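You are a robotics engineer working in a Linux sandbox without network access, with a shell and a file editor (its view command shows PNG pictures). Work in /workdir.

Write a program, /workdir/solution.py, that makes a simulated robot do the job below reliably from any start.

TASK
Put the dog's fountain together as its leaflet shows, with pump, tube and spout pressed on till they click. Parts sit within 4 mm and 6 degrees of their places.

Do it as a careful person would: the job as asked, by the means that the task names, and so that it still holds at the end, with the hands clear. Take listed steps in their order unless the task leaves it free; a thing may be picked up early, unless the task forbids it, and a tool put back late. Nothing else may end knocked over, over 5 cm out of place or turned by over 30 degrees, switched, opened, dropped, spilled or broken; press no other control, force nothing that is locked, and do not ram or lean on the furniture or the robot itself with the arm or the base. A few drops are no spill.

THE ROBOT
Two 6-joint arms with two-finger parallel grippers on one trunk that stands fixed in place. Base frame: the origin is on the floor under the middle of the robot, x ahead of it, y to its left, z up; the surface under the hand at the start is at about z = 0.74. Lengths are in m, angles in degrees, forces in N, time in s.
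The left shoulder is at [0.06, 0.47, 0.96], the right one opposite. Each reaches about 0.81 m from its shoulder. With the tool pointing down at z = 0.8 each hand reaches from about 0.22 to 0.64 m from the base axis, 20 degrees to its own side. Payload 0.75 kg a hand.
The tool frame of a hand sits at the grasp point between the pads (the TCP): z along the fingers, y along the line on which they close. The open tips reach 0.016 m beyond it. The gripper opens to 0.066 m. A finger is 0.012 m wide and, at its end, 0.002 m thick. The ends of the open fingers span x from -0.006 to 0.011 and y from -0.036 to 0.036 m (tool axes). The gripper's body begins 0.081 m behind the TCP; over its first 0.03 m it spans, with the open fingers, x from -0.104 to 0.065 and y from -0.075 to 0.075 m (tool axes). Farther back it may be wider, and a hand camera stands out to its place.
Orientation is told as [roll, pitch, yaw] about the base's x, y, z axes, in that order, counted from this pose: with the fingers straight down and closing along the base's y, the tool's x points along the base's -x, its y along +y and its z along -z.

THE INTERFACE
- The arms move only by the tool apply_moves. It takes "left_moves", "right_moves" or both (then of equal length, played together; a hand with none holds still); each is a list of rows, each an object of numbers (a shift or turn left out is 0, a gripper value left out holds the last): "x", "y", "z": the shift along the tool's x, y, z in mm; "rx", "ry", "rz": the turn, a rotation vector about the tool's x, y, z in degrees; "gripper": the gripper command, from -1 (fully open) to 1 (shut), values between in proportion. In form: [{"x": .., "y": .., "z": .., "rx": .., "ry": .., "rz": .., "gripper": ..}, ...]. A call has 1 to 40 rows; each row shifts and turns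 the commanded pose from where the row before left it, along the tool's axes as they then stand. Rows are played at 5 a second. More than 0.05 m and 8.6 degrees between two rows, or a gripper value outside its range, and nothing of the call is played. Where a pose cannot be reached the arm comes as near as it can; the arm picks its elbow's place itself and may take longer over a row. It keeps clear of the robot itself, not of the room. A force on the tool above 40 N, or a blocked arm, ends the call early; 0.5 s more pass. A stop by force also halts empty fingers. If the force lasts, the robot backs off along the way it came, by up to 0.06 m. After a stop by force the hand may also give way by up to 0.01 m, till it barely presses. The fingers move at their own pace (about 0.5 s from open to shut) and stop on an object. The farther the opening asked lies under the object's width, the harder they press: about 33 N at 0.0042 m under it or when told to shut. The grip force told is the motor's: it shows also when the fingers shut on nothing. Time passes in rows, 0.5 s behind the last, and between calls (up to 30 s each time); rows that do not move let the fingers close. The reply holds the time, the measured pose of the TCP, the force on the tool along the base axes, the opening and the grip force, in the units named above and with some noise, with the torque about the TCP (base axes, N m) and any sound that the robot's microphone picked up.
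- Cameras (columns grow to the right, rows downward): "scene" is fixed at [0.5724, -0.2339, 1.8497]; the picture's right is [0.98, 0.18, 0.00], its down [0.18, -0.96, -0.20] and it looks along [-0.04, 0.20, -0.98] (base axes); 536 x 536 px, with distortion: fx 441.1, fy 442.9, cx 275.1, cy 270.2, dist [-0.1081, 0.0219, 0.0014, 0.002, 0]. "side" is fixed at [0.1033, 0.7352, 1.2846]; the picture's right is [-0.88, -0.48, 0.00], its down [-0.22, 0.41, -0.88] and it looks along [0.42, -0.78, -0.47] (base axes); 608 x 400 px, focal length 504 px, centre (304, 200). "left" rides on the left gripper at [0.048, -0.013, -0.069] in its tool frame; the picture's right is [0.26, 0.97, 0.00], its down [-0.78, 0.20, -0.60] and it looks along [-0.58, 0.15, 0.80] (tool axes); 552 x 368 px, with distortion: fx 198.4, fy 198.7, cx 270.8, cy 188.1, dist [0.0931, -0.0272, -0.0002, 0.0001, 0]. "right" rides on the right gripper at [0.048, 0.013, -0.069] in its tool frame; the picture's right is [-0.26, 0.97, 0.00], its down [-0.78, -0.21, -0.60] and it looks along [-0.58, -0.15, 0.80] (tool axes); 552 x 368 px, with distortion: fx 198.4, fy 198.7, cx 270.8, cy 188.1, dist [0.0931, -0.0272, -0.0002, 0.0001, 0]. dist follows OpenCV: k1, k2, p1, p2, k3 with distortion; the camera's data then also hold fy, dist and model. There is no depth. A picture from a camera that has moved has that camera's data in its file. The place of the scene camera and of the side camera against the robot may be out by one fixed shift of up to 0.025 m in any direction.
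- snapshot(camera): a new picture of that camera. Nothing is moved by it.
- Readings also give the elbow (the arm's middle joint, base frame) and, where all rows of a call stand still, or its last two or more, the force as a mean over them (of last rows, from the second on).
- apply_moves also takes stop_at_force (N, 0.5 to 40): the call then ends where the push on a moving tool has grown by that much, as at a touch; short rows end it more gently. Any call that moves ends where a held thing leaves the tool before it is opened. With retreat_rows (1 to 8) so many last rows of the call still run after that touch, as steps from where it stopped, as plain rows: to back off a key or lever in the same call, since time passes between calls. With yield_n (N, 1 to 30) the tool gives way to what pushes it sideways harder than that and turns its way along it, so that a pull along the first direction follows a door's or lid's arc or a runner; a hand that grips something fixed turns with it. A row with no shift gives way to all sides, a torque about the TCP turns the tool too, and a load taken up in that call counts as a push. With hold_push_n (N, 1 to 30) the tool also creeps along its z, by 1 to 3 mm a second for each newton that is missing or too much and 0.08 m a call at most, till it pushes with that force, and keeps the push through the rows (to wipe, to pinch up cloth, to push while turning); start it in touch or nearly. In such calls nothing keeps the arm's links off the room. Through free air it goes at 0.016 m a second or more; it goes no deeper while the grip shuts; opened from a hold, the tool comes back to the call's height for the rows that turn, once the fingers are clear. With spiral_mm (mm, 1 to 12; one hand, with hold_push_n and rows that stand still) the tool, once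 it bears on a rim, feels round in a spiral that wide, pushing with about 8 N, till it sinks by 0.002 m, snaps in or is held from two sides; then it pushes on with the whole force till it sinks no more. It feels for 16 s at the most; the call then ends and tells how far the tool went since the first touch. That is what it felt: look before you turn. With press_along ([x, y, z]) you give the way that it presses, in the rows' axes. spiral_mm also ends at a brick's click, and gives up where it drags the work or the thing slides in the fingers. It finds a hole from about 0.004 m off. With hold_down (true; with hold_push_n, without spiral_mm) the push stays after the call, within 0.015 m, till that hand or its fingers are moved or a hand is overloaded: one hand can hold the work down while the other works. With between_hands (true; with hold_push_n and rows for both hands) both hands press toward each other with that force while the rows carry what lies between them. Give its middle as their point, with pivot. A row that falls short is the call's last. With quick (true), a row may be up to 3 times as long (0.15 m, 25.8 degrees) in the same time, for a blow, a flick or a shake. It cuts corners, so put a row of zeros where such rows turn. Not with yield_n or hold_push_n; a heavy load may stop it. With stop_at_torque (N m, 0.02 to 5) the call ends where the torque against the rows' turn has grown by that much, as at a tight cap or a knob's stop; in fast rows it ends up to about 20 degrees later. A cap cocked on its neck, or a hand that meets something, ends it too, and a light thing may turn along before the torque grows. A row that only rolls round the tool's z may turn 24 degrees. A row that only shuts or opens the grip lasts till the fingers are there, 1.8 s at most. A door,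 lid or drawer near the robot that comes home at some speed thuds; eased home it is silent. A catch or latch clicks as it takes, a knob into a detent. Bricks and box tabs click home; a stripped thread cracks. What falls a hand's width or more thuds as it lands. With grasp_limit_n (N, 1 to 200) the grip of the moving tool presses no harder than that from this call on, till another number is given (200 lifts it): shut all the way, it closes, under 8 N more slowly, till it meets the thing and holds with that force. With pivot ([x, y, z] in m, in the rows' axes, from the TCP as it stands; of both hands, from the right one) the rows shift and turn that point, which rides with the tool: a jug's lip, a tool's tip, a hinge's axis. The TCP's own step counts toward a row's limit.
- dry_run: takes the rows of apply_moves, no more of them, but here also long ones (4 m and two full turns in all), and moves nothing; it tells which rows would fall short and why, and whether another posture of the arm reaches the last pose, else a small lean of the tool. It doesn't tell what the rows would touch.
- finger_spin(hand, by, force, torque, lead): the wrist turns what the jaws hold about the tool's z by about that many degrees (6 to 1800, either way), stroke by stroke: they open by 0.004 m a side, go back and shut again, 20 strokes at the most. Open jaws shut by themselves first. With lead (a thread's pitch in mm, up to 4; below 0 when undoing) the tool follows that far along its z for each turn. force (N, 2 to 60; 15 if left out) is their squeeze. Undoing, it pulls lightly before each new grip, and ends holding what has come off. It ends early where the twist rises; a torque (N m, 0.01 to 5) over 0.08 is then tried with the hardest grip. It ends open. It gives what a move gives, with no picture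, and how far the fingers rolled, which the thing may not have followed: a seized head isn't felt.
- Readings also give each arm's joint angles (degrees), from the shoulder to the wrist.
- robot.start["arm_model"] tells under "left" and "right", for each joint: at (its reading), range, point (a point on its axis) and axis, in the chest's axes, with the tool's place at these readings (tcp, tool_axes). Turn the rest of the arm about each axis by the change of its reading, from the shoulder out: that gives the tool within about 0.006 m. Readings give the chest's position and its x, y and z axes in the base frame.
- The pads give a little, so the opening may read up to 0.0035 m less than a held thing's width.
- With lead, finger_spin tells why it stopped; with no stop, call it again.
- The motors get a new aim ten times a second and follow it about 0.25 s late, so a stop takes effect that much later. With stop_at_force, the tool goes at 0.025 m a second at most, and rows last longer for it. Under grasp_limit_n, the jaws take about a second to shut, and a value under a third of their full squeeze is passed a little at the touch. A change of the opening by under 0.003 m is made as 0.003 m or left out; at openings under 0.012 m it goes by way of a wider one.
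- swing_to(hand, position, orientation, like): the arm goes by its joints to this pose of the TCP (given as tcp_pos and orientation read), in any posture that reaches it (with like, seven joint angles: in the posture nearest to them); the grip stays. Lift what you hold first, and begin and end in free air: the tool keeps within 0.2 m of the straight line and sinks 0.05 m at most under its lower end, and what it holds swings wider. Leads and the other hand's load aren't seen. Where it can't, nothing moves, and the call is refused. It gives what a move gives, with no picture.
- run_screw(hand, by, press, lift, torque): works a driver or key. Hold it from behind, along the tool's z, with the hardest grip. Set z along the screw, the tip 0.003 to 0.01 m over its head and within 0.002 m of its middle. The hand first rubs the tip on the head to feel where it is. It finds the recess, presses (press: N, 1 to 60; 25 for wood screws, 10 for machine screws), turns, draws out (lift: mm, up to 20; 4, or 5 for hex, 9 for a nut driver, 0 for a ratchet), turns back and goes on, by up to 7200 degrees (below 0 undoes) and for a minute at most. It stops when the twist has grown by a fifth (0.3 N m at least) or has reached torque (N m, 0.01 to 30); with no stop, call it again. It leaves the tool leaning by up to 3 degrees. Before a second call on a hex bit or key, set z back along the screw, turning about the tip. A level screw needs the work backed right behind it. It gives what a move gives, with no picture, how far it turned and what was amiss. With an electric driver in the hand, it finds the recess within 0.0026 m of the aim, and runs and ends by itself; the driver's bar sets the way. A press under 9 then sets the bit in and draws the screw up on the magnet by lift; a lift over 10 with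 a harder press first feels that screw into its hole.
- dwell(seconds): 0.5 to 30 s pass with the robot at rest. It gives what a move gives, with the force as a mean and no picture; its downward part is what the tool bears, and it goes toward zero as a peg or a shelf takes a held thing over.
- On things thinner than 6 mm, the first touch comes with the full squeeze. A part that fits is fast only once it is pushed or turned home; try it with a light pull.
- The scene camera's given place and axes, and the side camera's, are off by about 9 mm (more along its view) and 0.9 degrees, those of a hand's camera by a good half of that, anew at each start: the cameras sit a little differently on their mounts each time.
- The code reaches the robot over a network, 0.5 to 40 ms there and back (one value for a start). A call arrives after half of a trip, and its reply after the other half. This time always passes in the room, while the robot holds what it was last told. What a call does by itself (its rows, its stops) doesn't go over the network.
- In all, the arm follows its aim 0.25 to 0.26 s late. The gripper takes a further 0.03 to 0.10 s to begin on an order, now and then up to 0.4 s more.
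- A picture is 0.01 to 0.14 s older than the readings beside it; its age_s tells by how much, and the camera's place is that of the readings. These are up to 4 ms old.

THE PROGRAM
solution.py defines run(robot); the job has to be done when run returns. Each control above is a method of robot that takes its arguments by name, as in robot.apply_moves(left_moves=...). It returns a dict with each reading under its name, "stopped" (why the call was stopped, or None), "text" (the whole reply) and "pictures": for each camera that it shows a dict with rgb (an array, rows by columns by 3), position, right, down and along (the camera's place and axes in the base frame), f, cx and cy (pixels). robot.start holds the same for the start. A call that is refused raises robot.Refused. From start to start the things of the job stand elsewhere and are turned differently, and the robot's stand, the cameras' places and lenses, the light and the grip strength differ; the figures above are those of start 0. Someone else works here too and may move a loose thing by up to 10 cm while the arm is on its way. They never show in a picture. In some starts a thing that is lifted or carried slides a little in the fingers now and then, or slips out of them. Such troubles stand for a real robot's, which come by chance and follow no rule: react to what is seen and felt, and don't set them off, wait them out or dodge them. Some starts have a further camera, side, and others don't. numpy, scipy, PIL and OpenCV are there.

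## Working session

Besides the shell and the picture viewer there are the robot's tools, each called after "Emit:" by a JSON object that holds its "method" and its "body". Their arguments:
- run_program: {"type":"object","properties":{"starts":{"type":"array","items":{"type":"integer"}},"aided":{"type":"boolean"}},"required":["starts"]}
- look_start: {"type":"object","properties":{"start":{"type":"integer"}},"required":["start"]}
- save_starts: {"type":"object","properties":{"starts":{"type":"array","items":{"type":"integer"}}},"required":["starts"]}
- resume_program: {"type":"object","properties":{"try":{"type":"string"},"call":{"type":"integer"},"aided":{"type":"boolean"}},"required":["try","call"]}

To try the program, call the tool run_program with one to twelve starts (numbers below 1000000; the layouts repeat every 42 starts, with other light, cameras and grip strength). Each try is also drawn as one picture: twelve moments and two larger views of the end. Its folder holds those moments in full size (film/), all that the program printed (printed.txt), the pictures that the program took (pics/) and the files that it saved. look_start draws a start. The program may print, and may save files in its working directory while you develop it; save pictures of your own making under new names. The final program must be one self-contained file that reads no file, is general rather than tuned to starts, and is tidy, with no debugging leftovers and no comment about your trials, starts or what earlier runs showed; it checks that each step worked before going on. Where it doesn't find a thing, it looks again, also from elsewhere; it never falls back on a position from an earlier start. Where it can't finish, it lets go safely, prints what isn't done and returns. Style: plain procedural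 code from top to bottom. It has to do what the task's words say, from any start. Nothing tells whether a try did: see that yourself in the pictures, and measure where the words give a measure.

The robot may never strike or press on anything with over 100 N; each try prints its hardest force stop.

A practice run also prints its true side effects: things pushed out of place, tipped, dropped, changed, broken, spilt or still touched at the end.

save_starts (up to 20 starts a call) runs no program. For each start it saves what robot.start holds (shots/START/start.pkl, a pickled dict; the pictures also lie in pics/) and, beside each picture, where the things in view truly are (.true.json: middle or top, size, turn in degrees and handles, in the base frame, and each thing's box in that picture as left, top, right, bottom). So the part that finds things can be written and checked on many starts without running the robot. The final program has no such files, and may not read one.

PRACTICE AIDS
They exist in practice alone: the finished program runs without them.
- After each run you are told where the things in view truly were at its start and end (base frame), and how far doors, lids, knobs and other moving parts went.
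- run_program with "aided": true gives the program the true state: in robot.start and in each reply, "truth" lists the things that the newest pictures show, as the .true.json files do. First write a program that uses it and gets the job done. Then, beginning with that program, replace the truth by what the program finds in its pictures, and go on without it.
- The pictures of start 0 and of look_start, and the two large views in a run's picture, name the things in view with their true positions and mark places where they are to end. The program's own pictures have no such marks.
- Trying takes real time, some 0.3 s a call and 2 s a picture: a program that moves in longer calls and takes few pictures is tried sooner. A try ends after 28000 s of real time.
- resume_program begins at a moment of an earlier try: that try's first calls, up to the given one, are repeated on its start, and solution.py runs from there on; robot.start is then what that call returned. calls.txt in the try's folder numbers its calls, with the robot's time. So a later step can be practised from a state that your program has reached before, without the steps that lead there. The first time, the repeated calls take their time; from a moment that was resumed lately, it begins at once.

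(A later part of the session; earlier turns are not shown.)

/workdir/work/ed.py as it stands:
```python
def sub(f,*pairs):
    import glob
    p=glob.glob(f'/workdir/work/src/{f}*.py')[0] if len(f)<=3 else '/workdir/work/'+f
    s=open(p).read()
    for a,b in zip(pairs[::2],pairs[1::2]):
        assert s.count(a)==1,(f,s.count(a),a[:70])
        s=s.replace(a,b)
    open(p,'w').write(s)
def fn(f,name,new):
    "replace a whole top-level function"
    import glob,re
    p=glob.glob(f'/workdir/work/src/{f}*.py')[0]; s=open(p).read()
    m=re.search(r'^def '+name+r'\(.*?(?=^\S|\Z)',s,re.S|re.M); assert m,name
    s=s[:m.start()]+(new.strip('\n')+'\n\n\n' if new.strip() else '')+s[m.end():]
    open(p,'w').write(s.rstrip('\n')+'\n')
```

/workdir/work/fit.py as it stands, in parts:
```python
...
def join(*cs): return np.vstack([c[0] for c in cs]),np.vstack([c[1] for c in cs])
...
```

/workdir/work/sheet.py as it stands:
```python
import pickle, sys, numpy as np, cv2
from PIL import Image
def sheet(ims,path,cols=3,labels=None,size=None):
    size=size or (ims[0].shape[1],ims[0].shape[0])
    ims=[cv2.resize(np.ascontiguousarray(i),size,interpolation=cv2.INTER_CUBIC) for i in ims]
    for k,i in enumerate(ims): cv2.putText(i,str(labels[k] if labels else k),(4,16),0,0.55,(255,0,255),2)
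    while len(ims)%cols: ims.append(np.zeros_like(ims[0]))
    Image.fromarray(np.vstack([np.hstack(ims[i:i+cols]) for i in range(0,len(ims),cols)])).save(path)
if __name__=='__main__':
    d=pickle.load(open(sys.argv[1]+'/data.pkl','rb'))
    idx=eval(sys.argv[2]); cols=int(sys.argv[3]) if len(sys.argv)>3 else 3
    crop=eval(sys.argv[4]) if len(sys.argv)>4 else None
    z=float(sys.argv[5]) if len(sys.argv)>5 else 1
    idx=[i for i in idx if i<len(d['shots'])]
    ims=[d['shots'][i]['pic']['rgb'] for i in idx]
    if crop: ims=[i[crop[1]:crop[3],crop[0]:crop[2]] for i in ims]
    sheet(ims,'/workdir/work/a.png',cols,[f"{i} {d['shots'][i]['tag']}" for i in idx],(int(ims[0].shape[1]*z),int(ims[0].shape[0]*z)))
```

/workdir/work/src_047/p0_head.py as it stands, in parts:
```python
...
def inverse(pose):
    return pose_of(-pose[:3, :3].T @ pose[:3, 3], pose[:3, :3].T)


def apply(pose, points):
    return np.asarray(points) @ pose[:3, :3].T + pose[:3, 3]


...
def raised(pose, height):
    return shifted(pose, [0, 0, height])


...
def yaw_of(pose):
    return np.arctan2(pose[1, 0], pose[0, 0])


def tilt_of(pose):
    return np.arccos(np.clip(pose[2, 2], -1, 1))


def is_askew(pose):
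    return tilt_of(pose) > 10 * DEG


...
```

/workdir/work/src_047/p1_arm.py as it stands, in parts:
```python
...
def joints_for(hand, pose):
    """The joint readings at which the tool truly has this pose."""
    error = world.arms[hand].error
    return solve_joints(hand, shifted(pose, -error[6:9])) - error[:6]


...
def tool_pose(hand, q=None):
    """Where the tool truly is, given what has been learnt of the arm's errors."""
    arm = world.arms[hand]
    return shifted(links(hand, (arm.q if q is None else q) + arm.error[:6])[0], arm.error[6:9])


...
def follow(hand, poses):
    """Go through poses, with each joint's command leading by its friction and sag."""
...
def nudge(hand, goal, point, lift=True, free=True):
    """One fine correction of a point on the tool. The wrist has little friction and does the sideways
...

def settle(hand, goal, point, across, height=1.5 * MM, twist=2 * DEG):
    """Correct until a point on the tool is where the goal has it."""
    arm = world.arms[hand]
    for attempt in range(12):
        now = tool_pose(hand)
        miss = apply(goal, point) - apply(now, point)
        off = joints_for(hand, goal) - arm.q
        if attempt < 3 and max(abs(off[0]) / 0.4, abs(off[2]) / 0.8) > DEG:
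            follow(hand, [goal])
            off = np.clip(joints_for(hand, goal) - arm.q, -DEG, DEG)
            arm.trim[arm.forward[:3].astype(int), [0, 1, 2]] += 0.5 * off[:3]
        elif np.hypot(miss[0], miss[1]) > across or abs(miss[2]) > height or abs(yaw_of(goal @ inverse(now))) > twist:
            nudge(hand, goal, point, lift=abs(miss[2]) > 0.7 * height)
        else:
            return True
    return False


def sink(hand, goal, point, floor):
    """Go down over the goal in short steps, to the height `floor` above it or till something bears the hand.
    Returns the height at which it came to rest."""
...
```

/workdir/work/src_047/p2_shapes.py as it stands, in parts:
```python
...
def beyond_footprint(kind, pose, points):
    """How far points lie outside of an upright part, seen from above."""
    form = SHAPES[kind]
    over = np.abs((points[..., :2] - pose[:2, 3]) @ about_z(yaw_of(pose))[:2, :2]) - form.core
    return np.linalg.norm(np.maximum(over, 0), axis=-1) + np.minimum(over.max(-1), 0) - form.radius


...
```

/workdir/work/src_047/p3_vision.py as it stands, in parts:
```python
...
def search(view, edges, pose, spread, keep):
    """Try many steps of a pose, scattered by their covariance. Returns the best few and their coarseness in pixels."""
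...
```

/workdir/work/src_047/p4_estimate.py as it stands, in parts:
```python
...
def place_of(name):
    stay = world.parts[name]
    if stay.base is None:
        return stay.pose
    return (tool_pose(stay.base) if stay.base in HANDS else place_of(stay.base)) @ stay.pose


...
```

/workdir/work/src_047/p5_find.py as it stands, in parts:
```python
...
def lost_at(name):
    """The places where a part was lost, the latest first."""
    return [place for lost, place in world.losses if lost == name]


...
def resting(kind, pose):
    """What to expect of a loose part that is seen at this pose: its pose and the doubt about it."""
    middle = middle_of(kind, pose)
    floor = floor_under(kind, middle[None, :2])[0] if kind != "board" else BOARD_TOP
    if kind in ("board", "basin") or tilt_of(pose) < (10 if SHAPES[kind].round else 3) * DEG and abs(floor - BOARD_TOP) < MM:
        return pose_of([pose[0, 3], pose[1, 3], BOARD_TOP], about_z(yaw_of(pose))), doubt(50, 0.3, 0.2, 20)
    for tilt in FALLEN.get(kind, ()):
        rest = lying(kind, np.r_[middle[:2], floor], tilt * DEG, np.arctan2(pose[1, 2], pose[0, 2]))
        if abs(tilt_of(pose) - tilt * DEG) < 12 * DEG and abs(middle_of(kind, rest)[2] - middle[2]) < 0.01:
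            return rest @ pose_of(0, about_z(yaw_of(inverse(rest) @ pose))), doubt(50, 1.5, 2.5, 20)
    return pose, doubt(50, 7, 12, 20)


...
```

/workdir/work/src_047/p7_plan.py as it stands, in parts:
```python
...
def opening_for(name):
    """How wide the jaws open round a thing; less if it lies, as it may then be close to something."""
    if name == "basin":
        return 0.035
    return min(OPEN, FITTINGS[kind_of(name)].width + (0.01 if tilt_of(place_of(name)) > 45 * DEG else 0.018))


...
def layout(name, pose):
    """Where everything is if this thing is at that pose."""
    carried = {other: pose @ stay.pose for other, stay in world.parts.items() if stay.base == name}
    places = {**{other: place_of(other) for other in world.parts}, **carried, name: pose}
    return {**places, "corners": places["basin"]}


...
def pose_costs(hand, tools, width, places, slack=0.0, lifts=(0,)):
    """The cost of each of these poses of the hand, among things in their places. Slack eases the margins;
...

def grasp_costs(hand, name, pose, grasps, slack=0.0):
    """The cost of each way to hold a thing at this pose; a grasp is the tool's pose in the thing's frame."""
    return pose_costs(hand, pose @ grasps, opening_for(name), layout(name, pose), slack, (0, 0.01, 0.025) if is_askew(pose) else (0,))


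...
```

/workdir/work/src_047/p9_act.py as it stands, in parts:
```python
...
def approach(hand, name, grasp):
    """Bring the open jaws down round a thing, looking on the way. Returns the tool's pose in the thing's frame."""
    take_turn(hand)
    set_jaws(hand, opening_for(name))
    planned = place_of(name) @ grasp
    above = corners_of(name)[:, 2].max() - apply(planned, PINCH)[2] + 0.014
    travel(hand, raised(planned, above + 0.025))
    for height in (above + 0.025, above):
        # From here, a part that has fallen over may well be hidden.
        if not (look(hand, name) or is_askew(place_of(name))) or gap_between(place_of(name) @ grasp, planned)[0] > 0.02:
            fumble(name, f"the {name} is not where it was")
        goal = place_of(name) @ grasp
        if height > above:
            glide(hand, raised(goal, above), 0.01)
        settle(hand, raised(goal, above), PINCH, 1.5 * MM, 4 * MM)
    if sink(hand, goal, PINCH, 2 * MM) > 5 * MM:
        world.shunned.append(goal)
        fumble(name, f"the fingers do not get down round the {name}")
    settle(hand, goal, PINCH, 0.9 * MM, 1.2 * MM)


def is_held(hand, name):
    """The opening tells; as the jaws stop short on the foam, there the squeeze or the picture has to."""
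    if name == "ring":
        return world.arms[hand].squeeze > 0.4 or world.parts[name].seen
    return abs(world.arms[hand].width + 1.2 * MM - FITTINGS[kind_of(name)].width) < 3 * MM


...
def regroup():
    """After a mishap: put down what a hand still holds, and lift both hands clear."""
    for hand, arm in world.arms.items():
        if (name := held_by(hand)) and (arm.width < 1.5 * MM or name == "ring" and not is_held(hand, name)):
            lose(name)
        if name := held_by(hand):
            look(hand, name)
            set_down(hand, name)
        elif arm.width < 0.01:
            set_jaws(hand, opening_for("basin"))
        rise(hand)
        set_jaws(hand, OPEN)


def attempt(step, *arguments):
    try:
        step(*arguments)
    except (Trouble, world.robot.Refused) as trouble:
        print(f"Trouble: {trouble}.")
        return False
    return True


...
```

```bash
cd /workdir/work; cat src/p3*; cat dbg.py; cat lib.py; cat ed.py
```

```text
# ---------------------------------------------------------------- fitting shapes to pictures

SCATTER = np.random.default_rng(0).normal(size=(4000, 6)).clip(-3, 3) * 1.2


def project(view, points):
    """Pixels of points in the camera's frame."""
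    k1, k2, p1, p2, k3 = view.distortion
    depth = np.maximum(points[..., 2], 1e-3)
    x, y = points[..., 0] / depth, points[..., 1] / depth
    r2 = np.minimum(x * x + y * y, 3.0)
    scale = 1 + r2 * (k1 + r2 * (k2 + r2 * k3))
    return np.stack([x * scale + 2 * p1 * x * y + p2 * (r2 + 2 * x * x),
                     y * scale + 2 * p2 * x * y + p1 * (r2 + 2 * y * y)], axis=-1) * view.focal + view.centre


def pixel_indices(view, pixels):
    rows, columns = view.covered.shape
    return (np.clip(pixels[..., 1] + 0.5, 0, rows - 1).astype(int), np.clip(pixels[..., 0] + 0.5, 0, columns - 1).astype(int))


def view_from(camera, picture):
    """A picture made ready for fitting: how dark, how blue and how red it is at each pixel."""
    rgb = cv2.GaussianBlur(picture["rgb"].astype(np.float32), (0, 0), 0.6)
    grey = rgb.mean(2)
    level = cv2.GaussianBlur(grey, (0, 0), 3) + 70
    tones = np.dstack([-grey, (rgb[..., 2] - rgb[..., :2].mean(2)) * 1.3, (rgb[..., 0] - rgb[..., 1]) * 0.7])
    tones[..., 1:] *= (level / (grey + 70))[..., None]
    axes = squared(np.array([picture["right"], picture["down"], picture["along"]]).T)
    view = SimpleNamespace(camera=camera, rgb=rgb, tones=tones, level=level, given=pose_of(picture["position"], axes),
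                           focal=np.array([picture["f"], picture.get("fy", picture["f"])]),
                           centre=np.array([picture["cx"], picture["cy"]]), distortion=picture.get("dist", np.zeros(5)),
                           grain=np.median(np.abs(tones[:, 2:] - tones[:, :-2]), axis=(0, 1)),
                           white=np.percentile(rgb[::3, ::3], 92, axis=(0, 1)), slopes={}, q=None)
    if camera in HANDS:
        view.q, view.width = world.arms[camera].q.copy(), world.arms[camera].width
    cover(view, 3)
    return view


def cover(view, margin):
    """Mark the picture's border and the pixels that the hand's own fingers take up."""
    covered = np.zeros(view.level.shape, np.uint8)
    if view.camera in HANDS and margin:
        for corners in apply(inverse(mount(view.camera)), finger_corners(view.width)):
            for first, last in zip(corners[:-2], corners[1:]):
                pixels = project(view, np.linspace(first, last, 4).reshape(-1, 3)).clip(-3000, 3000)
                cv2.fillConvexPoly(covered, cv2.convexHull(np.round(pixels).astype(np.int32)), 1)
        covered = cv2.dilate(covered, np.ones((2 * margin + 1, 2 * margin + 1), np.uint8))
    view.covered = np.pad(covered[3:-3, 3:-3], 3, constant_values=1) > 0


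def trace(view, edges, pose):
    """Pixels and normals of edge samples, and how far each moves along its normal for a step of the pose."""
    points = apply(pose, edges[:, 0])
    pixels = project(view, points)
    rates = (project(view, points[:, None] + 1e-5 * pose[:3, :3].T) - pixels[:, None]) / 1e-5
    along, side = np.einsum("nki,nij->knj", edges[:, 1:3], rates)
    normals = unit(along[:, ::-1] * [1, -1])
    normals *= np.where(np.sum(normals * side, axis=1) < 0, -1, 1)[:, None]
    shifts = np.einsum("nij,nj->ni", rates, normals)
    return pixels, normals, np.hstack([shifts, np.cross(edges[:, 0], shifts)])


def strength(changes, tones):
    """How much a change of the tones across an edge looks as it should."""
    return np.where(tones.any(-1), -np.sum(changes * tones, axis=-1), np.linalg.norm(changes, axis=-1))


def nearest_edges(view, pixels, normals, tones, reach):
    """Offset along each normal to the best edge within reach, and how clear that edge is (0 to 1)."""
    offsets = np.arange(-reach - 1.5, reach + 1.6, 0.5)
    lines = pixels[:, None] + offsets[:, None] * normals[:, None]
    sideways = 1.3 * normals[:, None, ::-1] * [1, -1]
    values = sum(cv2.remap(view.tones, (lines + side * sideways).astype(np.float32), None, cv2.INTER_LINEAR,
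                           borderMode=cv2.BORDER_REPLICATE) for side in (-1, 0, 1)) / 3
    power, offsets = strength(values[:, 4:] - values[:, :-4], tones[:, None]), offsets[2:-2]
    peaks = np.zeros(power.shape, bool)
    peaks[:, 1:-1] = (power[:, 1:-1] >= power[:, 2:]) & (power[:, 1:-1] > power[:, :-2])
    best = np.clip(np.argmax(peaks * power * np.exp(-(offsets / reach) ** 2), axis=1), 1, len(offsets) - 2)
    each = np.arange(len(best))
    before, top, after = power[each, best - 1], power[each, best], power[each, best + 1]
    offset = offsets[best] + 0.25 * np.clip((before - after) / np.minimum(before - 2 * top + after, -1e-6), -1, 1)
    faint = 1.5 * strength(-view.grain * np.where(tones.any(1)[:, None], tones, 1), tones)
    faint = faint + 0.015 * view.level[pixel_indices(view, pixels)]
    free = ~view.covered[pixel_indices(view, pixels + offset[:, None] * normals)]
    return offset, peaks[each, best] * free * np.clip(top / faint - 0.8, 0, 1)


def search(view, edges, pose, spread, keep):
    """Try many steps of a pose, scattered by their covariance. Returns the best few and their coarseness in pixels."""
    edges = edges[::len(edges) // 130 + 1]
    pixels, normals, rates = trace(view, edges, pose)
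    doubt = np.sqrt(np.mean(np.sum(rates @ spread * rates, axis=1)))
    blur = 1 if doubt < 9 else 2 if doubt < 18 else 4
    if blur not in view.slopes:
        smooth = cv2.GaussianBlur(view.tones, (0, 0), blur)
        view.slopes[blur] = np.stack(np.gradient(smooth, axis=(1, 0)), axis=-1) * (blur / view.level * ~view.covered)[..., None, None]
    steps = SCATTER[:int(np.clip(60 * (doubt / blur) ** 2, 60, len(SCATTER)))] @ np.linalg.cholesky(spread).T
    steps[0] = 0
    points = edges[:, 0] + steps[:, None, :3] + np.cross(steps[:, None, 3:], edges[:, 0])
    slopes = view.slopes[blur][pixel_indices(view, project(view, apply(pose, points)))]
    across = strength(np.einsum("cntk,nk->cnt", slopes, normals), edges[:, 3])
    along = np.abs(strength(np.einsum("cntk,nk->cnt", slopes, normals[:, ::-1] * [1, -1]), edges[:, 3]))
    scores = np.mean((np.maximum(across, 0) - 0.5 * along) / (np.abs(across) + along + 0.025), axis=1)
    found = []
    for _ in range(keep):
        best = np.argmax(scores)
        found.append((scores[best], pose @ pose_from(steps[best])))
        scores[np.mean(np.abs((steps - steps[best]) @ rates.T), axis=1) < 1.5 * blur] = -1
    return [item for item in found if item[0] > max(0, 0.6 * found[0][0])], blur


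def refine(view, edges, pose, guess, spread, blur):
    """Draw a pose onto the edges in the picture. Returns it with the share and the number of the samples
    that match, their extent in pixels, and the information that the edges hold about it."""
    prior = np.linalg.inv(spread)
    leeway = max(1, 0.7 * MM * view.focal[0] / np.linalg.norm(pose[:3, 3]))   # what the shape's own errors make in pixels
    for reach in [reach * leeway for reach in (10, 7, 5, 3.5, 2.5, 2, 2) if reach <= 2 + 2 * blur]:
        pixels, normals, rates = trace(view, edges, pose)
        offsets, clear = nearest_edges(view, pixels, normals, edges[:, 3], reach)
        drift, step = step_from(inverse(guess) @ pose), np.zeros(6)
        for scale in (0.6, 0.4, 0.3, 0.3):
            weights = clear / (1 + ((offsets - rates @ step) / (scale * reach)) ** 2) ** 2
            weights /= leeway ** 2
            information = rates.T * weights @ rates
            step = np.linalg.solve(information + prior, rates.T @ (weights * offsets) - prior @ drift)
        pose = pose @ pose_from(step)
    hits = clear * np.exp(-((offsets - rates @ step) / leeway) ** 2)
    shown = np.sum(~view.covered[pixel_indices(view, pixels)])
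    return SimpleNamespace(pose=pose, share=hits.sum() / (shown + 4), matched=hits.sum(), information=information,
                           extent=4 * len(np.unique(pixels[hits > 0.5] // 4, axis=0)))


def match(view, edges_at, guesses, spread):
    """The best fit near any of the guessed poses in the camera's frame, or None if too little would show."""
    starts, fits = [], []
    for guess in guesses:
        edges = edges_at(guess)
        if np.sum(~view.covered[pixel_indices(view, project(view, apply(guess, edges[:, 0])))]) >= 12:
            found, blur = search(view, edges, guess, spread, 3)
            starts += [(score, pose, guess, edges, blur) for score, pose in found]
            if len(guesses) == 1:
                starts.append((np.inf, guess, guess, edges, min(blur, 2)))
    for _, pose, guess, edges, blur in sorted(starts, key=lambda start: -start[0])[:3 + (len(guesses) == 1)]:
        fit = refine(view, edges, pose, guess, 4 * spread, blur)
        if gap_between(fit.pose, guess)[0] > 4 * MM and len(edges := edges_at(fit.pose)) >= 12:
            fit = refine(view, edges, fit.pose, guess, 4 * spread, 1)
        fits.append(fit)
    return max(fits, key=lambda fit: fit.share * fit.matched ** 0.3, default=None)
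# dev wrapper: logs and records everything; never part of the final program
import lib
from lib import *
import functools, traceback
G=lib.__dict__
LOG=open('log.txt','w'); S=SimpleNamespace(n=0,shots=[],truth=None,depth=0,t=0,cur=None)
def out(*a): print(f'{S.n:4d}','  '*S.depth+' '.join(str(x) for x in a),file=LOG,flush=True)
class Proxy:
    def __init__(s,r): s.r=r; s.start=r.start; s.Refused=r.Refused
    def __getattr__(s,k):
        f=getattr(s.r,k)
        def g(**kw):
            o=f(**kw); S.n+=1; S.t=o.get('time_s',S.t)
            if o.get('stopped'):
                S.truth=o.get('truth'); out('!!',o['stopped'][:70],'w',o.get('left_gripper_width'),o.get('right_gripper_width'),f't={S.t}',*[tr(n) for n,s in W.parts.items() if s.base in HANDS])
            for l in o['text'].splitlines():
                if l.startswith('heard'): out('**',l)
            S.truth=o.get('truth')
            if k=='snapshot':
                S.truth=o.get('truth'); c=kw['camera']
                S.cur=dict(n=S.n,cam=c,pic=o['pictures'][c],truth=S.truth,fits=[]); S.shots.append(S.cur)
            return o
        return g
def wrapf(name,pre=None,post=None,nest=True):
    f=G[name]
    def g(*a,**k):
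        if pre: out(name,pre(*a,**k))
        S.depth+=nest
        try: r=f(*a,**k)
        finally: S.depth-=nest
        if post: 
            t=post(r,*a,**k)
            if t is not None: out(name,t)
        return r
    G[name]=g
def lean_of(g): return np.arctan2(-g[2,0],-g[2,2])/DEG
def mm(v): return np.round(np.array(v)*1000,1)
def tr(name):
    if not S.truth: return ''
    B=[t for t in S.truth if 'basin' in t['name']]; r=''
    for t in S.truth:
        if true_pose(t)[0]==kind_of(name):
            if B and name!='basin' and np.hypot(*(np.array(t['centre'])-B[0]['centre'])[:2])<.09:
                d=about_z(-B[0]['yaw']*DEG)[:2,:2]@(np.array(t['centre'])-B[0]['centre'])[:2]
                r+=f" T{mm(d)} z{(t['foot_top_z'][0]-.75)*1000:.0f} t{t['tilt']:.0f}"+(f" y{wrap(t['yaw']-B[0]['yaw'],180):.0f}" if name in('tray','plate') else '')
            elif name in W.parts and np.hypot(*(np.array(t['centre'])-place_of(name)[:3,3])[:2])<.05: r+=f" T{mm(t['centre'])} t{t['tilt']:.0f}"
    return r
def p_sight(r,view,name,*a):
    if r: S.cur['fits'].append((name,r.pose,r.share,r.matched,r.surprise,shown_edges(view,name,r.pose)))
def p_look(r,hand,*wanted,**k):
    S.cur.update(q={h:W.arms[h].q.copy() for h in HANDS},w={h:W.arms[h].width for h in HANDS},tag=' '.join(wanted),mount=mount(hand),places={n:place_of(n) for n in W.parts},eye=tool_pose(hand)@mount(hand))
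    t=f'#{len(S.shots)-1} {hand[0]} {"ok" if r else "MISSING"} '
    for name,pose,sh,m,su,_ in S.cur['fits']:
        if name in wanted or su>25:
            t+=f' {name[:4]}:{sh:.2f}/{m:.0f}/{su:.0f}'
            if name in wanted and name in W.parts: t+=str(mm((S.cur['eye']@pose)[:3,3]-place_of(name)[:3,3]))
        else: t+=' '+name[:2]
    for n in wanted:
        if n in W.parts and W.parts[n].base=='basin': t+=f' | off{mm(W.parts[n].pose[:3,3])} t{tilt_of(W.parts[n].pose)/DEG:.1f}'
        if n in W.parts and W.parts[n].base in HANDS: t+=f' | in{mm(apply(inverse(W.parts[n].pose),PINCH))} t{tilt_of(place_of(n))/DEG:.1f}'
        t+=tr(n)
    return t
def miss(hand,goal,point): return mm(apply(tool_pose(hand),point)-apply(goal,point))
wrapf('sight',post=p_sight,nest=False); wrapf('look',post=p_look,nest=False)
wrapf('find',post=lambda r,v,n,h=(): f'{n} {v.camera} '+(f'{r.share:.2f} {mm(place_of(n)[:3,3])} t{tilt_of(place_of(n))/DEG:.0f}'+tr(n) if r else 'NONE') if W.done or len(S.shots)>1 or not r else None)
wrapf('advance',pre=lambda n:f'{n} t={S.t:.0f} cpu={time.process_time():.0f}')
wrapf('pick_up',pre=lambda h,n,g:f'{h} {n} lean {lean_of(g):.0f} at {mm(place_of(n)[:3,3])}',post=lambda r,h,n,g:f'w={W.arms[h].width*1000:.1f}')
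wrapf('set_down',pre=lambda h,n,s=():f'{h} {n} {s and mm(s[0][:3,3])}')
wrapf('shift_basin',pre=lambda p:f'{p.hand} {mm(place_of("basin")[:2,3])} -> {mm(p.target[:2,3])} r{gap_between(p.target,place_of("basin"))[1]/DEG:.0f}',post=lambda r,p:f'missed by {np.array(gap_between(p.target,place_of("basin")))/[MM,DEG]}')
wrapf('insert',pre=lambda h,n,s:f'{h} {n} d={distance_from(h,place_of("basin")[:3,3]):.3f}')
wrapf('settle',post=lambda r,h,g,p,*a:None if r and len(a)<3 else f'{r} {miss(h,g,p)} yaw {yaw_of(tool_pose(h)@inverse(g))/DEG:.1f} ang {gap_between(g,tool_pose(h))[1]/DEG:.1f}'+(tr(held_by(h)) if held_by(h) else ''))
wrapf('sweep',pre=lambda n,v:n); wrapf('regroup',pre=lambda:[round(W.arms[h].width*1000,1) for h in HANDS])
wrapf('look_for_wedge',post=lambda r,h:f'>> wedge {tilt_of(place_of("ring"))/DEG:.0f}'+tr('ring') if r else 'no'+tr('ring'))
wrapf('sink',post=lambda r,h,g,p,f:None if f>0 and r<f+.002 else f'{miss(h,g,p)} F{W.arms[h].force}')
wrapf('press_home',post=lambda r,h,n,s,c:f'{r} {miss(h,aim(n,s),W.parts[n].pose[:3,3])} F{W.arms[h].force} cmd {S.force}')
_bd=G['bear_down']; S.force=0
def bd(h,g,p,f): S.force=f; return _bd(h,g,p,f)
G['bear_down']=bd
_sj=G['set_jaws']
def sj(h,w,**k):
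    _sj(h,w,**k)
    if held_by(h)=='ring' and w>0: out('jaws',round(W.arms[h].width*1000,1),tr('ring'))
G['set_jaws']=sj
S.plays=[]; S.wanted=None
_play=G['play']
def play_(h,commands,rest=0):
    a=W.arms[h]; f=sys._getframe(1); rec=dict(n=S.n,h=h,q0=a.q.copy(),c0=a.command.copy(),cs=np.array(commands),by=f.f_code.co_name,up=f.f_back.f_code.co_name,load=held_by(h),t0=S.t,trim=a.trim.copy(),fw=a.forward.copy())
    if rec['by']=='nudge': rec.update(wanted=f.f_locals['wanted'].copy(),lift=f.f_locals['lift'],free=f.f_locals['free'],miss=f.f_locals['miss'].copy())
    try: return _play(h,commands,rest)
    finally: rec.update(q1=a.q.copy(),F=a.force.copy(),t1=S.t); S.plays.append(rec)
G['play']=play_
def checkpoint():
    pickle.dump({k:v for k,v in vars(W).items() if k not in('robot','view','spins')},open(f'ck_{S.n}.pkl','wb'))
_adv=G['advance']
def adv(n): checkpoint(); return _adv(n)
G['advance']=adv
_tk=G['take_readings']
def _print(*a): out('>>',*a); print(*a)
G['print']=_print
def run(robot):
    t0=time.time()
    try:
        if os.path.exists('/workdir/work/hook.py'): exec(open('/workdir/work/hook.py').read(),globals())
        if robot.start.get('time_s',1)>0:
            f=open('/workdir/work/resume.txt').read().strip(); vars(W).update(pickle.load(open('/workdir/runs/'+f,'rb'))); S.n=int(f.split('_')[-1][:-4]); W.robot=Proxy(robot); W.spins=cycle((0,110,-110,55,-55)); G['build']()
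        else: G['run'](Proxy(robot))
    except StopAsyncIteration: out('>> practice ends early')
    except Exception: out(traceback.format_exc()); raise
    finally:
        out(f'end t={S.t:.0f} real={time.time()-t0:.0f} cpu={time.process_time():.0f}'); pickle.dump(S.shots,open('data.pkl','wb')); pickle.dump(S.plays,open('plays.pkl','wb'))
# dev: load production sources into this namespace
import sys, pickle, glob, time, os
sys.path.insert(0,'/workdir/work')
for _f in sorted(glob.glob('/workdir/work/src/p*.py')): exec(compile(open(_f).read(),_f,'exec'))
np.set_printoptions(precision=1,suppress=True,linewidth=200)
from sheet import sheet
W=world
TRUE={'basin':'basin','pump':'pump','ring':'ring','tube':'tube','tray':'tray','filter':'carbon','plate':'plate','cap':'cap','board':'board'}
def true_pose(t):
    k=[k for k,v in TRUE.items() if v in t['name']]
    if not k: return None,None
    k=k[0]; p=np.array(t['centre'],float); p[2]=t['foot_top_z'][0] if k!='board' else .75
    if t['tilt'] and k!='board': p[2]=t['centre'][2]-SHAPES[k].height/2
    yaw=t['yaw']*DEG if SHAPES[k].core.any() else 0
    if k=='board': yaw=wrap(yaw+np.pi/2,np.pi)
    return k,pose_of(p,about_z(yaw))
def draw(view,items,z=2,gamma=.7):
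    im=cv2.resize((255*(view.rgb/255.).clip(0,1)**gamma).astype(np.uint8),None,fx=z,fy=z,interpolation=cv2.INTER_CUBIC)
    for edges,pose,col in items:
        if not len(edges): continue
        px,n,_=trace(view,edges,pose); off,clear=nearest_edges(view,px,n,edges[:,3],2); cov=view.covered[pixel_indices(view,px)]
        for (u,v),o,c,h in zip((px+.5)*z-.5,off,clear,cov):
            if not h: cv2.circle(im,(int(u*16),int(v*16)),int(7+4*z),col or ((0,255,0) if c>.5 and abs(o)<.8 else (255,0,0)),-1,cv2.LINE_AA,4)
    return im
def around(view,im,name,pose,z,size=235):
    f=SHAPES[kind_of(name)]; V=apply(pose,[0,0,f.height/2]); u,v=project(view,V)*z; r=int(z*view.focal[0]*(max(f.half.max(),f.height/2)*1.25+.008)/np.linalg.norm(V))
    return cv2.resize(cv2.getRectSubPix(im,(2*r,2*r),(float(u),float(v))),(size,size),interpolation=cv2.INTER_AREA)
def sub(f,*pairs):
    import glob
    p=glob.glob(f'/workdir/work/src/{f}*.py')[0] if len(f)<=3 else '/workdir/work/'+f
    s=open(p).read()
    for a,b in zip(pairs[::2],pairs[1::2]):
        assert s.count(a)==1,(f,s.count(a),a[:70])
        s=s.replace(a,b)
    open(p,'w').write(s)
def fn(f,name,new):
    "replace a whole top-level function"
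    import glob,re
    p=glob.glob(f'/workdir/work/src/{f}*.py')[0]; s=open(p).read()
    m=re.search(r'^def '+name+r'\(.*?(?=^\S|\Z)',s,re.S|re.M); assert m,name
    s=s[:m.start()]+(new.strip('\n')+'\n\n\n' if new.strip() else '')+s[m.end():]
    open(p,'w').write(s.rstrip('\n')+'\n')
```

```bash
cd /workdir/work; rm -f hook.py; sed -n '/advance tube/,$p' ../runs/048_start64/log.txt | cut -c1-200 | head -110
```

```text
 163 advance tube t=259 cpu=47
 167   pick_up right tube lean 15 at [ 401.5 -244.9  750. ]
 171     look #36 r ok  ba pl ri tube:0.87/64/0[0.1 0.2 0. ] pu se T[ 393. -241.  788.] t0
 174     look #37 r ok  ba pl ri tube:0.87/65/0[-0.1  0.   0. ] pu T[ 393. -241.  788.] t0
 188     look #38 r ok  ba pl tube:0.78/34/1[ 0.5  0.1 -0.6] se fi | in[ 0.2  0.2 41.7] t1.7 T[ 397. -239.  895.] t1
 188   pick_up w=14.3
 190   ** heard: thud
 192   >> DROP tube u=0.47 [ 494.  -224.5  858.1] [([532.0, -250.0, 763.0], 90)]
 192 >> Trouble: dropped.
 192 regroup [66.0, 0.0]
 195 advance tube t=296 cpu=49
 198   find tube scene NONE
 198   sweep tube
 201     find tube right 0.69 [ 577.5 -261.   764. ] t90 T[-38.3 -60.3] z3 t90
 204   look #41 r ok  ba ri tr pu ca tube:0.72/27/0[ 0.1 -0.1 -0.3] se fi T[-38.3 -60.3] z3 t90
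 204   pick_up right tube lean -55 at [ 577.6 -261.1  763.7]
 209     look #42 r ok  ba pl ri pu tube:0.77/22/0[ 0.7 -0.1 -0.4] T[-38.3 -60.3] z3 t90
 222     settle False [10.4  8.7 29.6] yaw 0.8 ang 17.8
 224     look #43 r MISSING  ba pl T[-38.3 -60.3] z3 t90
 236     settle False [ 9.2  8.2 26.5] yaw 0.2 ang 16.3
 239     sink [ 4.7  3.9 44.7] F[ 0.4  2.2 16.3]
 239 >> Trouble: the fingers do not get down round the tube.
 239 regroup [66.0, 24.7]
 242 advance tube t=363 cpu=64
 246   find basin scene 0.85 [ 585. -206.  750.] t0 T[ 576. -204.  787.] t0
 249   look #45 r ok  basi:0.84/100/0[-0.1 -0.   0. ] pl ri pu T[ 576. -204.  787.] t0
 252   look #46 r ok  ba pl ri tr pu ca tube:0.68/25/1[ 0.   0.  -0.3] se fi T[-40.1 -60. ] z3 t90
 252   pick_up right tube lean -55 at [ 574.  -266.8  764. ]
 257     look #47 r MISSING  ba pl T[-40.1 -60. ] z3 t90
 270     settle False [-0.7 -3.4 -2.9] yaw -0.3 ang 5.6
 272     look #48 r MISSING  pl T[-38.2 -59.5] z3 t90
 284     settle False [ 0.3 -2.2 -2.2] yaw 0.0 ang 2.5
 298     settle False [-0.  -1.4 -0.8] yaw -0.2 ang 3.5
 300 >> Trouble: the fingers did not get hold of the tube.
 300 regroup [66.0, 26.4]
 303 advance tube t=442 cpu=74
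 306   find basin scene 0.85 [ 580.8 -202.6  750. ] t0 T[ 572. -201.  787.] t0
 306   find tube scene 0.45 [ 325.7 -526.7  749.8] t1 T[-40.  -61.8] z3 t90
 309   look #50 r ok  basi:0.85/114/0[-0.1 -0.   0. ] pl ri tr pu T[ 572. -201.  787.] t0
 312   look #51 r MISSING  pl T[-40.  -61.8] z3 t90
 315   look #52 r MISSING  pl ba ca T[-40.  -61.8] z3 t90
 315   find tube scene NONE
 315   sweep tube
 318     find tube right NONE
 321     find tube right 0.75 [ 566.9 -265.3  763.7] t90 T[-40.  -61.8] z3 t90
 324   look #55 r ok  ba ri tr pu ca tube:0.74/27/0[ 0.1  0.1 -1.2] se fi T[-40.  -61.8] z3 t90
 324   pick_up right tube lean 55 at [ 566.7 -265.2  763.9]
 329     look #56 r MISSING  ba pl ri pu tr T[-40.  -61.8] z3 t90
 340       !! stopped in row 2 (right hand): the force on the tool passed its limit  w 0.066 0.026 t=512.8
 340 >> Trouble: the right arm stopped in row 2 (right hand): the force on the tool passed its limit at 40 N (the readings are from after the stop); the commanded pose is now the measured one.
 340 regroup [66.0, 26.0]
 343 advance tube t=516 cpu=96
 350   look #58 r MISSING  ba pl ri tr pu ca tube:0.77/26/0[ 0.3 -0.  -0.6] se fi T[-39.  -61.6] z3 t90
 353   look #59 r ok  ba pl ri pu tube:0.71/53/2[ 0.1 -0.6 -0.9] T[-39.  -61.6] z3 t90
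 353   pick_up right tube lean 55 at [ 566.6 -265.6  764.8]
 358     look #60 r MISSING  pl ri pu T[-39.  -61.6] z3 t90
 371     settle False [-0.6 -2.  -2.2] yaw -0.3 ang 6.1
 373     look #61 r MISSING  pl ri pu tr T[-39.  -61.6] z3 t90
 388     settle False [1.8 0.6 5.8] yaw -0.3 ang 2.2
 391     !! stopped in row 5 (right hand): the force on the tool passed its limit  w 0.066 0.0054 t=586.4  T[-40.  -60.9] z5 t91
 391 >> Trouble: the right arm stopped in row 5 (right hand): the force on the tool passed its limit at 40 N (the readings are from after the stop); the commanded pose is now the measured one.
 391 regroup [66.0, 5.4]
 394   look #62 r MISSING  pl | in[-10.1   1.6  10.2] t85.0 T[-40.  -60.9] z5 t91
 394   set_down right tube ()
 395     !! stopped in row 5 (right hand): the force on the tool passed its limit  w 0.066 0.0058 t=589.8  T[-39.7 -62.8] z12 t90
 395 >> Trouble: the right arm stopped in row 5 (right hand): the force on the tool passed its limit at 40 N (the readings are from after the stop); the commanded pose is now the measured one.
 395 regroup [66.0, 5.8]
 398   look #63 r MISSING  pl | in[-10.1   1.6  10.2] t81.8 T[-39.7 -62.8] z12 t90
 398   set_down right tube ()
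 399     !! stopped in row 5 (right hand): the force on the tool passed its limit  w 0.066 0.0059 t=593.4  T[-39.3 -65. ] z21 t90
 399 >> Trouble: the right arm stopped in row 5 (right hand): the force on the tool passed its limit at 40 N (the readings are from after the stop); the commanded pose is now the measured one.
 399 regroup [66.0, 5.9]
 402   look #64 r MISSING  pl | in[-10.1   1.6  10.2] t78.7 T[-39.3 -65. ] z20 t90
 402   set_down right tube ()
 403     !! stopped in row 4 (right hand): the force on the tool passed its limit  w 0.066 0.006 t=597.1  T[-39.5 -64.3] z27 t90
 403 >> Trouble: the right arm stopped in row 4 (right hand): the force on the tool passed its limit at 40 N (the readings are from after the stop); the commanded pose is now the measured one.
 409 >> Not fitted: tube, tray, first filter, second filter, plate, cap.
 409 end t=612 real=851 cpu=102
```

```bash
cd /workdir/work; grep -h "settle False" ../runs/04[4-7]*/log.txt | python3 -c "
import sys,re,numpy as np
v=[]
for l in sys.stdin:
    m=re.search(r'\[([^\]]*)\]',l); x=np.array(m.group(1).split(),float); v.append((np.linalg.norm(x),l.strip()[:120]))
v.sort(reverse=True); print(len(v)); [print(round(a,1),b) for a,b in v[:8]]"
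cat > e.py <<'EOF'
from ed import *
sub('p5','''    if kind in ("board", "basin") or tilt_of(pose) < (10 if SHAPES[kind].round else 3) * DEG and abs(floor - BOARD_TOP) < MM:
''','''    level = 10 if SHAPES[kind].round else 0 if lost_at(kind) else 3
    if kind in ("board", "basin") or tilt_of(pose) < level * DEG and abs(floor - BOARD_TOP) < MM:
''')
fn('p1','settle','''
def settle(hand, goal, point, across, height=1.5 * MM, twist=2 * DEG):
    """Correct until a point on the tool is where the goal has it. Returns False if something is in the way."""
    arm = world.arms[hand]
    for count in range(12):
        now = tool_pose(hand)
        miss = apply(goal, point) - apply(now, point)
        off = joints_for(hand, goal) - arm.q
        if count >= 4 and np.linalg.norm(miss) > 0.012:
            return False
        if count < 3 and max(abs(off[0]) / 0.4, abs(off[2]) / 0.8) > DEG:
            follow(hand, [goal])
            off = np.clip(joints_for(hand, goal) - arm.q, -DEG, DEG)
            arm.trim[arm.forward[:3].astype(int), [0, 1, 2]] += 0.5 * off[:3]
        elif np.hypot(miss[0], miss[1]) > across or abs(miss[2]) > height or abs(yaw_of(goal @ inverse(now))) > twist:
            nudge(hand, goal, point, lift=abs(miss[2]) > 0.7 * height)
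        else:
            break
    return True
''')
sub('p9','''        settle(hand, raised(goal, above), PINCH, 1.5 * MM, 4 * MM)
    if sink(hand, goal, PINCH, 2 * MM) > 5 * MM:
''','''        if not (free := settle(hand, raised(goal, above), PINCH, 1.5 * MM, 4 * MM)):
            break
    if not free or sink(hand, goal, PINCH, 2 * MM) > 5 * MM:
''','''(arm.width < 1.5 * MM or name == "ring" and not is_held(hand, name)):''','''(arm.width < 1.5 * MM or (name == "ring" or arm.adrift) and not is_held(hand, name)):''',
'''except (Trouble, world.robot.Refused) as trouble:''','''except (Trouble, world.robot.Refused, np.linalg.LinAlgError) as trouble:''')
fn('p7','grasp_costs','''
def straddles(tools, width):
    """Whether the basin's wall would come between the fingertips."""
    tips = np.array([(tools @ [0, side * width / 2, TIP, 1])[..., :3] for side in (-1, 1)])
    inside = beyond_footprint("basin", place_of("basin"), tips) < -2 * MM
    return (inside[0] != inside[1]) & (tips[..., 2].min(0) < BOARD_TOP + SHAPES["basin"].height)


def grasp_costs(hand, name, pose, grasps, slack=0.0):
    """The cost of each way to hold a thing at this pose; a grasp is the tool's pose in the thing's frame."""
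    tools, width = pose @ grasps, opening_for(name)
    costs = pose_costs(hand, tools, width, layout(name, pose), slack, (0, 0.01, 0.025) if is_askew(pose) else (0,))
    return costs if name == "basin" else np.where(straddles(tools, width), np.inf, costs)
''')
sub('dbg.py',"post=lambda r,h,g,p,*a:None if r and len(a)<3 else","post=lambda r,h,g,p,*a:None if r and len(a)<3 and np.abs(miss(h,g,p)).max()<2 else")
EOF
python3 e.py; python3 -c "import lib"; cat ../solution.py; cat drops.txt; cat hook_drop.py
```

```text
19
7.3 327     settle False [ 2.8 -3.5  5.7] yaw -0.1 ang 3.2 T[-4.1 -2.9] z116 t3 y0
3.9 317     settle False [ 1.9 -1.1  3.2] yaw 0.1 ang 1.0
2.8 243     settle False [-1.2 -1.  -2.3] yaw -0.1 ang 0.7 T[-2.1  0.7] z49 t1
2.7 402     settle False [-0.5 -0.9 -2.5] yaw -0.1 ang 0.2
2.2 264     settle False [-0.2  0.4 -2.2] yaw -0.2 ang 0.4 T[0. 0.] z115 t0 y-1
1.7 427     settle False [ 0.8  0.1 -1.5] yaw -0.3 ang 0.7 T[54.  -1.9] z55 t1
1.5 457     settle False [-0.4 -0.9  1.1] yaw -0.2 ang 0.4 T[ 1.4 -0.1] z119 t0
1.4 402     settle False [0.6 0.5 1.2] yaw 0.2 ang 0.5 T[-2.2 -0.5] z116 t0 y0
import sys; sys.path.insert(0,'/workdir/work')
from dbg import run
lambda k:[('tube','plate'),('tube','tray','plate'),('pump','tray','cap')][k%3]
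# practice only: lets go of chosen parts on the way to the basin
_k=int(os.getcwd().split('start')[-1]); _rng=np.random.default_rng(_k+int(os.getcwd().split('/')[-1][:3])*1000)
_drops=set(eval(open('/workdir/work/drops.txt').read())(_k))
_ins=G['insert']
def ins(h,n,seat):
    if n in _drops:
        _drops.discard(n); u=_rng.uniform(-.1,1.15)
        goal=raised(aim(n,seat),max(FITTINGS[kind_of(n)].entries[0]+.025,.06)); now=tool_pose(h)
        if u>1: G['travel'](h,goal)
        elif u>0:
            mid=between(now,goal,u); G['travel'](h,within_reach(h,raised(mid,now[2,3]-mid[2,3])))
        if _rng.random()<.5 and n!='ring':
            G['glide'](h,tool_pose(h)@pose_of(0,about_y(-_rng.uniform(4,12)*DEG)))
        G['set_jaws'](h,OPEN); take_readings(W.robot.dwell(seconds=1.5)); G['set_jaws'](h,0,grasp_limit_n=200)
        out('>> DROP',n,f'u={u:.2f}',mm(place_of(n)[:3,3]),[(mm(t['centre']).tolist(),t['tilt']) for t in S.truth if true_pose(t)[0]==kind_of(n)])
        raise Trouble('dropped')
    return _ins(h,n,seat)
G['insert']=ins
_last=max(_drops,key=ORDER.index); _conf=G['confirm']; _tr=[0]
def conf(h,n,s):
    _conf(h,n,s)
    if n==_last: raise StopAsyncIteration
G['confirm']=conf
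_sw=G['sweep']
def sw(n,v):
    r=_sw(n,v); _tr[0]+=not r
    if _tr[0]>1: raise StopAsyncIteration
    return r
G['sweep']=sw
```

```bash
cd /workdir/work; ls hook.py 2>&1; diff -r src src_047; python3 -c "import lib; print('ok')"
```

```text
ls: cannot access 'hook.py': No such file or directory
diff -r src/p1_arm.py src_047/p1_arm.py
207c207
<     """Correct until a point on the tool is where the goal has it. Returns False if something is in the way."""
---
>     """Correct until a point on the tool is where the goal has it."""
209c209
<     for count in range(12):
---
>     for attempt in range(12):
213,215c213
<         if count >= 4 and np.linalg.norm(miss) > 0.012:
<             return False
<         if count < 3 and max(abs(off[0]) / 0.4, abs(off[2]) / 0.8) > DEG:
---
>         if attempt < 3 and max(abs(off[0]) / 0.4, abs(off[2]) / 0.8) > DEG:
222,223c220,221
<             break
<     return True
---
>             return True
>     return False
diff -r src/p5_find.py src_047/p5_find.py
100,101c100
<     level = 10 if SHAPES[kind].round else 0 if lost_at(kind) else 3
<     if kind in ("board", "basin") or tilt_of(pose) < level * DEG and abs(floor - BOARD_TOP) < MM:
---
>     if kind in ("board", "basin") or tilt_of(pose) < (10 if SHAPES[kind].round else 3) * DEG and abs(floor - BOARD_TOP) < MM:
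diff -r src/p7_plan.py src_047/p7_plan.py
83,89d82
< def straddles(tools, width):
<     """Whether the basin's wall would come between the fingertips."""
<     tips = np.array([(tools @ [0, side * width / 2, TIP, 1])[..., :3] for side in (-1, 1)])
<     inside = beyond_footprint("basin", place_of("basin"), tips) < -2 * MM
<     return (inside[0] != inside[1]) & (tips[..., 2].min(0) < BOARD_TOP + SHAPES["basin"].height)
< 
< 
92,94c85
<     tools, width = pose @ grasps, opening_for(name)
<     costs = pose_costs(hand, tools, width, layout(name, pose), slack, (0, 0.01, 0.025) if is_askew(pose) else (0,))
<     return costs if name == "basin" else np.where(straddles(tools, width), np.inf, costs)
---
>     return pose_costs(hand, pose @ grasps, opening_for(name), layout(name, pose), slack, (0, 0.01, 0.025) if is_askew(pose) else (0,))
diff -r src/p9_act.py src_047/p9_act.py
33,35c33,34
<         if not (free := settle(hand, raised(goal, above), PINCH, 1.5 * MM, 4 * MM)):
<             break
<     if not free or sink(hand, goal, PINCH, 2 * MM) > 5 * MM:
---
>         settle(hand, raised(goal, above), PINCH, 1.5 * MM, 4 * MM)
>     if sink(hand, goal, PINCH, 2 * MM) > 5 * MM:
304c303
<         if (name := held_by(hand)) and (arm.width < 1.5 * MM or (name == "ring" or arm.adrift) and not is_held(hand, name)):
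---
>         if (name := held_by(hand)) and (arm.width < 1.5 * MM or name == "ring" and not is_held(hand, name)):
318c317
<     except (Trouble, world.robot.Refused, np.linalg.LinAlgError) as trouble:
---
>     except (Trouble, world.robot.Refused) as trouble:
ok
```

```bash
cd /workdir/work; cp -r src src_049; cat > build.py <<'EOF'
import glob,sys
parts=[open(f).read().strip('\n') for f in sorted(glob.glob('/workdir/work/src/p*.py'))]
open(sys.argv[1],'w').write('\n\n\n'.join(parts)+'\n')
EOF
python3 build.py /workdir/work/final.py; wc final.py; python3 - <<'EOF'
import ast,re,collections
s=open('/workdir/work/final.py').read(); t=ast.parse(s)
top=[]
for n in t.body:
    if isinstance(n,(ast.FunctionDef,ast.ClassDef)): top.append(n.name)
    elif isinstance(n,ast.Assign):
        top+=[x.id for tg in n.targets for x in ast.walk(tg) if isinstance(x,ast.Name) and isinstance(x.ctx,ast.Store)]
    elif isinstance(n,(ast.Import,ast.ImportFrom)): top+=[a.asname or a.name for a in n.names]
loads=collections.Counter(x.id for x in ast.walk(t) if isinstance(x,ast.Name) and isinstance(x.ctx,ast.Load))
print('dups',[k for k,v in collections.Counter(top).items() if v>1])
print('unused',[k for k in top if not loads[k]])
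for f in ast.walk(t):
    if isinstance(f,ast.FunctionDef):
        st={x.id for x in ast.walk(f) if isinstance(x,ast.Name) and isinstance(x.ctx,ast.Store)}|{a.arg for a in f.args.args}
        ld={x.id for x in ast.walk(f) if isinstance(x,ast.Name) and isinstance(x.ctx,ast.Load)}
        u=st-ld-{'_'}
        sh=st&set(top)
        if u or sh: print(f.name,'unused',u,'shadows',sh)
attrs=collections.Counter(x.attr for x in ast.walk(t) if isinstance(x,ast.Attribute) and isinstance(x.ctx,ast.Load))
st={x.attr for x in ast.walk(t) if isinstance(x,ast.Attribute) and isinstance(x.ctx,ast.Store)}|{k.arg for c in ast.walk(t) if isinstance(c,ast.Call) and getattr(c.func,'id','')=='SimpleNamespace' for k in c.keywords}
print('attrs never read',[a for a in st if not attrs[a]])
print('long lines',sum(len(l)>140 for l in s.splitlines()),max(map(len,s.splitlines())))
print([l for l in s.splitlines() if re.search(r'truth|open\(|pickle|start \d|trial|debug',l)])
EOF
```

```text
  2088  13502 104088 final.py
dups []
unused ['run']
view_from unused set() shadows {'picture'}
search unused {'pixels'} shadows {'doubt'}
solve unused {'error'} shadows set()
start_knowledge unused set() shadows {'picture'}
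askew_places unused set() shadows {'spots'}
plan_righting unused set() shadows {'spots'}
pick_up unused set() shadows {'fitting'}
set_down unused set() shadows {'spots'}
feed_in unused set() shadows {'fitting'}
insert unused set() shadows {'fitting'}
fetch unused set() shadows {'fitting'}
attrs never read ['force']
long lines 9 153
[]
```

```bash
cd /workdir/work; grep -n "spots\b" src/*.py | grep -v "^src/p7\|^src/p9"; grep -n "fitting(" src/*.py | head -20; grep -n "spots(" *.py | head; awk 'length>140 {print FILENAME": "FNR": "$0}' src/*.py
```

```text
src/p5_find.py:158:def spots(view, name):
src/p5_find.py:266:    form, places = SHAPES[kind], np.array([*hints, *spots(view, name)]).reshape(-1, 2)
src/p8_look.py:134:    places += list(spots(overview, name))[:3]
src/p7_plan.py:3:def fitting(mate, seat, entries, home, grip, width, reach, relay, clicks=False, sides=(0,)):
src/p7_plan.py:11:FITTINGS = {"pump": fitting("basin", 6, [4], 3.3, 19, 39.8, 65, 1.5, clicks=True),
src/p7_plan.py:12:            "ring": fitting("pump", 11, [25], 6, 15, 57.6, 65, 1.5),
src/p7_plan.py:13:            "tube": fitting("pump", 36, [10], 4.5, 42, 16, 115, 5, clicks=True),
src/p7_plan.py:14:            "tray": fitting("tube", 46, [66, 29], 6, 19, 29.5, 115, 3),
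src/p7_plan.py:15:            "filter": fitting("tray", 50.4, [3.5], 2.5, 13.5, 52, 115, 1.5, sides=(-56, 56)),
src/p7_plan.py:16:            "plate": fitting("tube", 68, [44, 7], 4.5, 22, 31.5, 125, 3),
src/p7_plan.py:17:            "cap": fitting("tube", 102, [10], 5, 20, 41.5, 125, 1.5, clicks=True)}
src/p7_plan.py:139:def plan_fitting(name, source):
src/p7_plan.py:198:        if (plan := plan_move(name, place_of(name), [spot])) and (onward := plan_fitting(name, spot)):
src/p9_act.py:255:    plan = plan_fitting(name, place)
final.py:1061:def spots(view, name):
final.py:1169:    form, places = SHAPES[kind], np.array([*hints, *spots(view, name)]).reshape(-1, 2)
final.py:1681:    places += list(spots(overview, name))[:3]
src/p2_shapes.py: 41:                            hull=np.concatenate(main.bases + main.radius.max() * main.outward + np.array([[[0, 0, 0]], [[0, 0, main.height.max()]]])),
src/p2_shapes.py: 61:     "cap": shape(BLUE, lathe("8.3 0, 12.6 0 o, 12.6 10.3 o, 20.6 10.3 o, 20.9 20 o, 19.3 21.8 o, 12 25.3 o, 4 26.6 o, 0 26.6, 0 10, 8.3 10"),
src/p4_estimate.py: 154:         fit.surprise = miss @ np.linalg.solve(np.eye(6) + fit.information @ (spread + np.diag(doubt(0.7, 1, 1, 0.5) ** 2)), fit.information) @ miss
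src/p7_plan.py: 179:     rough = np.min([strain(distance_from(hand, places), "pump") + strain(distance_from(hand, place_of("basin")[:3, 3]), kind) for hand in HANDS], axis=0)
src/p7_plan.py: 230:             onward = [plan_move(name, spot, [lying(kind, np.r_[spot[:2, 3], BOARD_TOP], tilt_of(spot) - (90 if kind == "tube" else 60) * DEG, 0)])
src/p7_plan.py: 287:             free = free[room_at("basin", now[:2, 3] + share * shifts[free], yaw_of(now) + share * swing) > (0.012 if share == 1 else least_room)]
src/p8_look.py: 8: WEDGES = np.array([(12, 1.3, 27.5), (17, 2.2, 29.5), (22, 3.7, 30), (29, 6, 30.5), (36, 8.6, 30), (45, 15, 29.5), (54, 20, 29)]) * [DEG, MM, MM]
src/p9_act.py: 4: GROPING = np.array([(0, 0, 0), (-2, 0, 0), (2, 0, 0), (0.5, 1.5, 0), (-0.5, -1.5, 0), (-4, 0, 0), (4, 0, 0), (-2, 1.7, 0), (2, -1.7, 0)]) * MM
src/p9_act.py: 177:         if world.clicks > clicks or np.hypot(*drift[:2]) > 4.5 * MM or drift[2] < -8 * MM or gap_between(start, tool_pose(hand))[1] > 7 * DEG:
```

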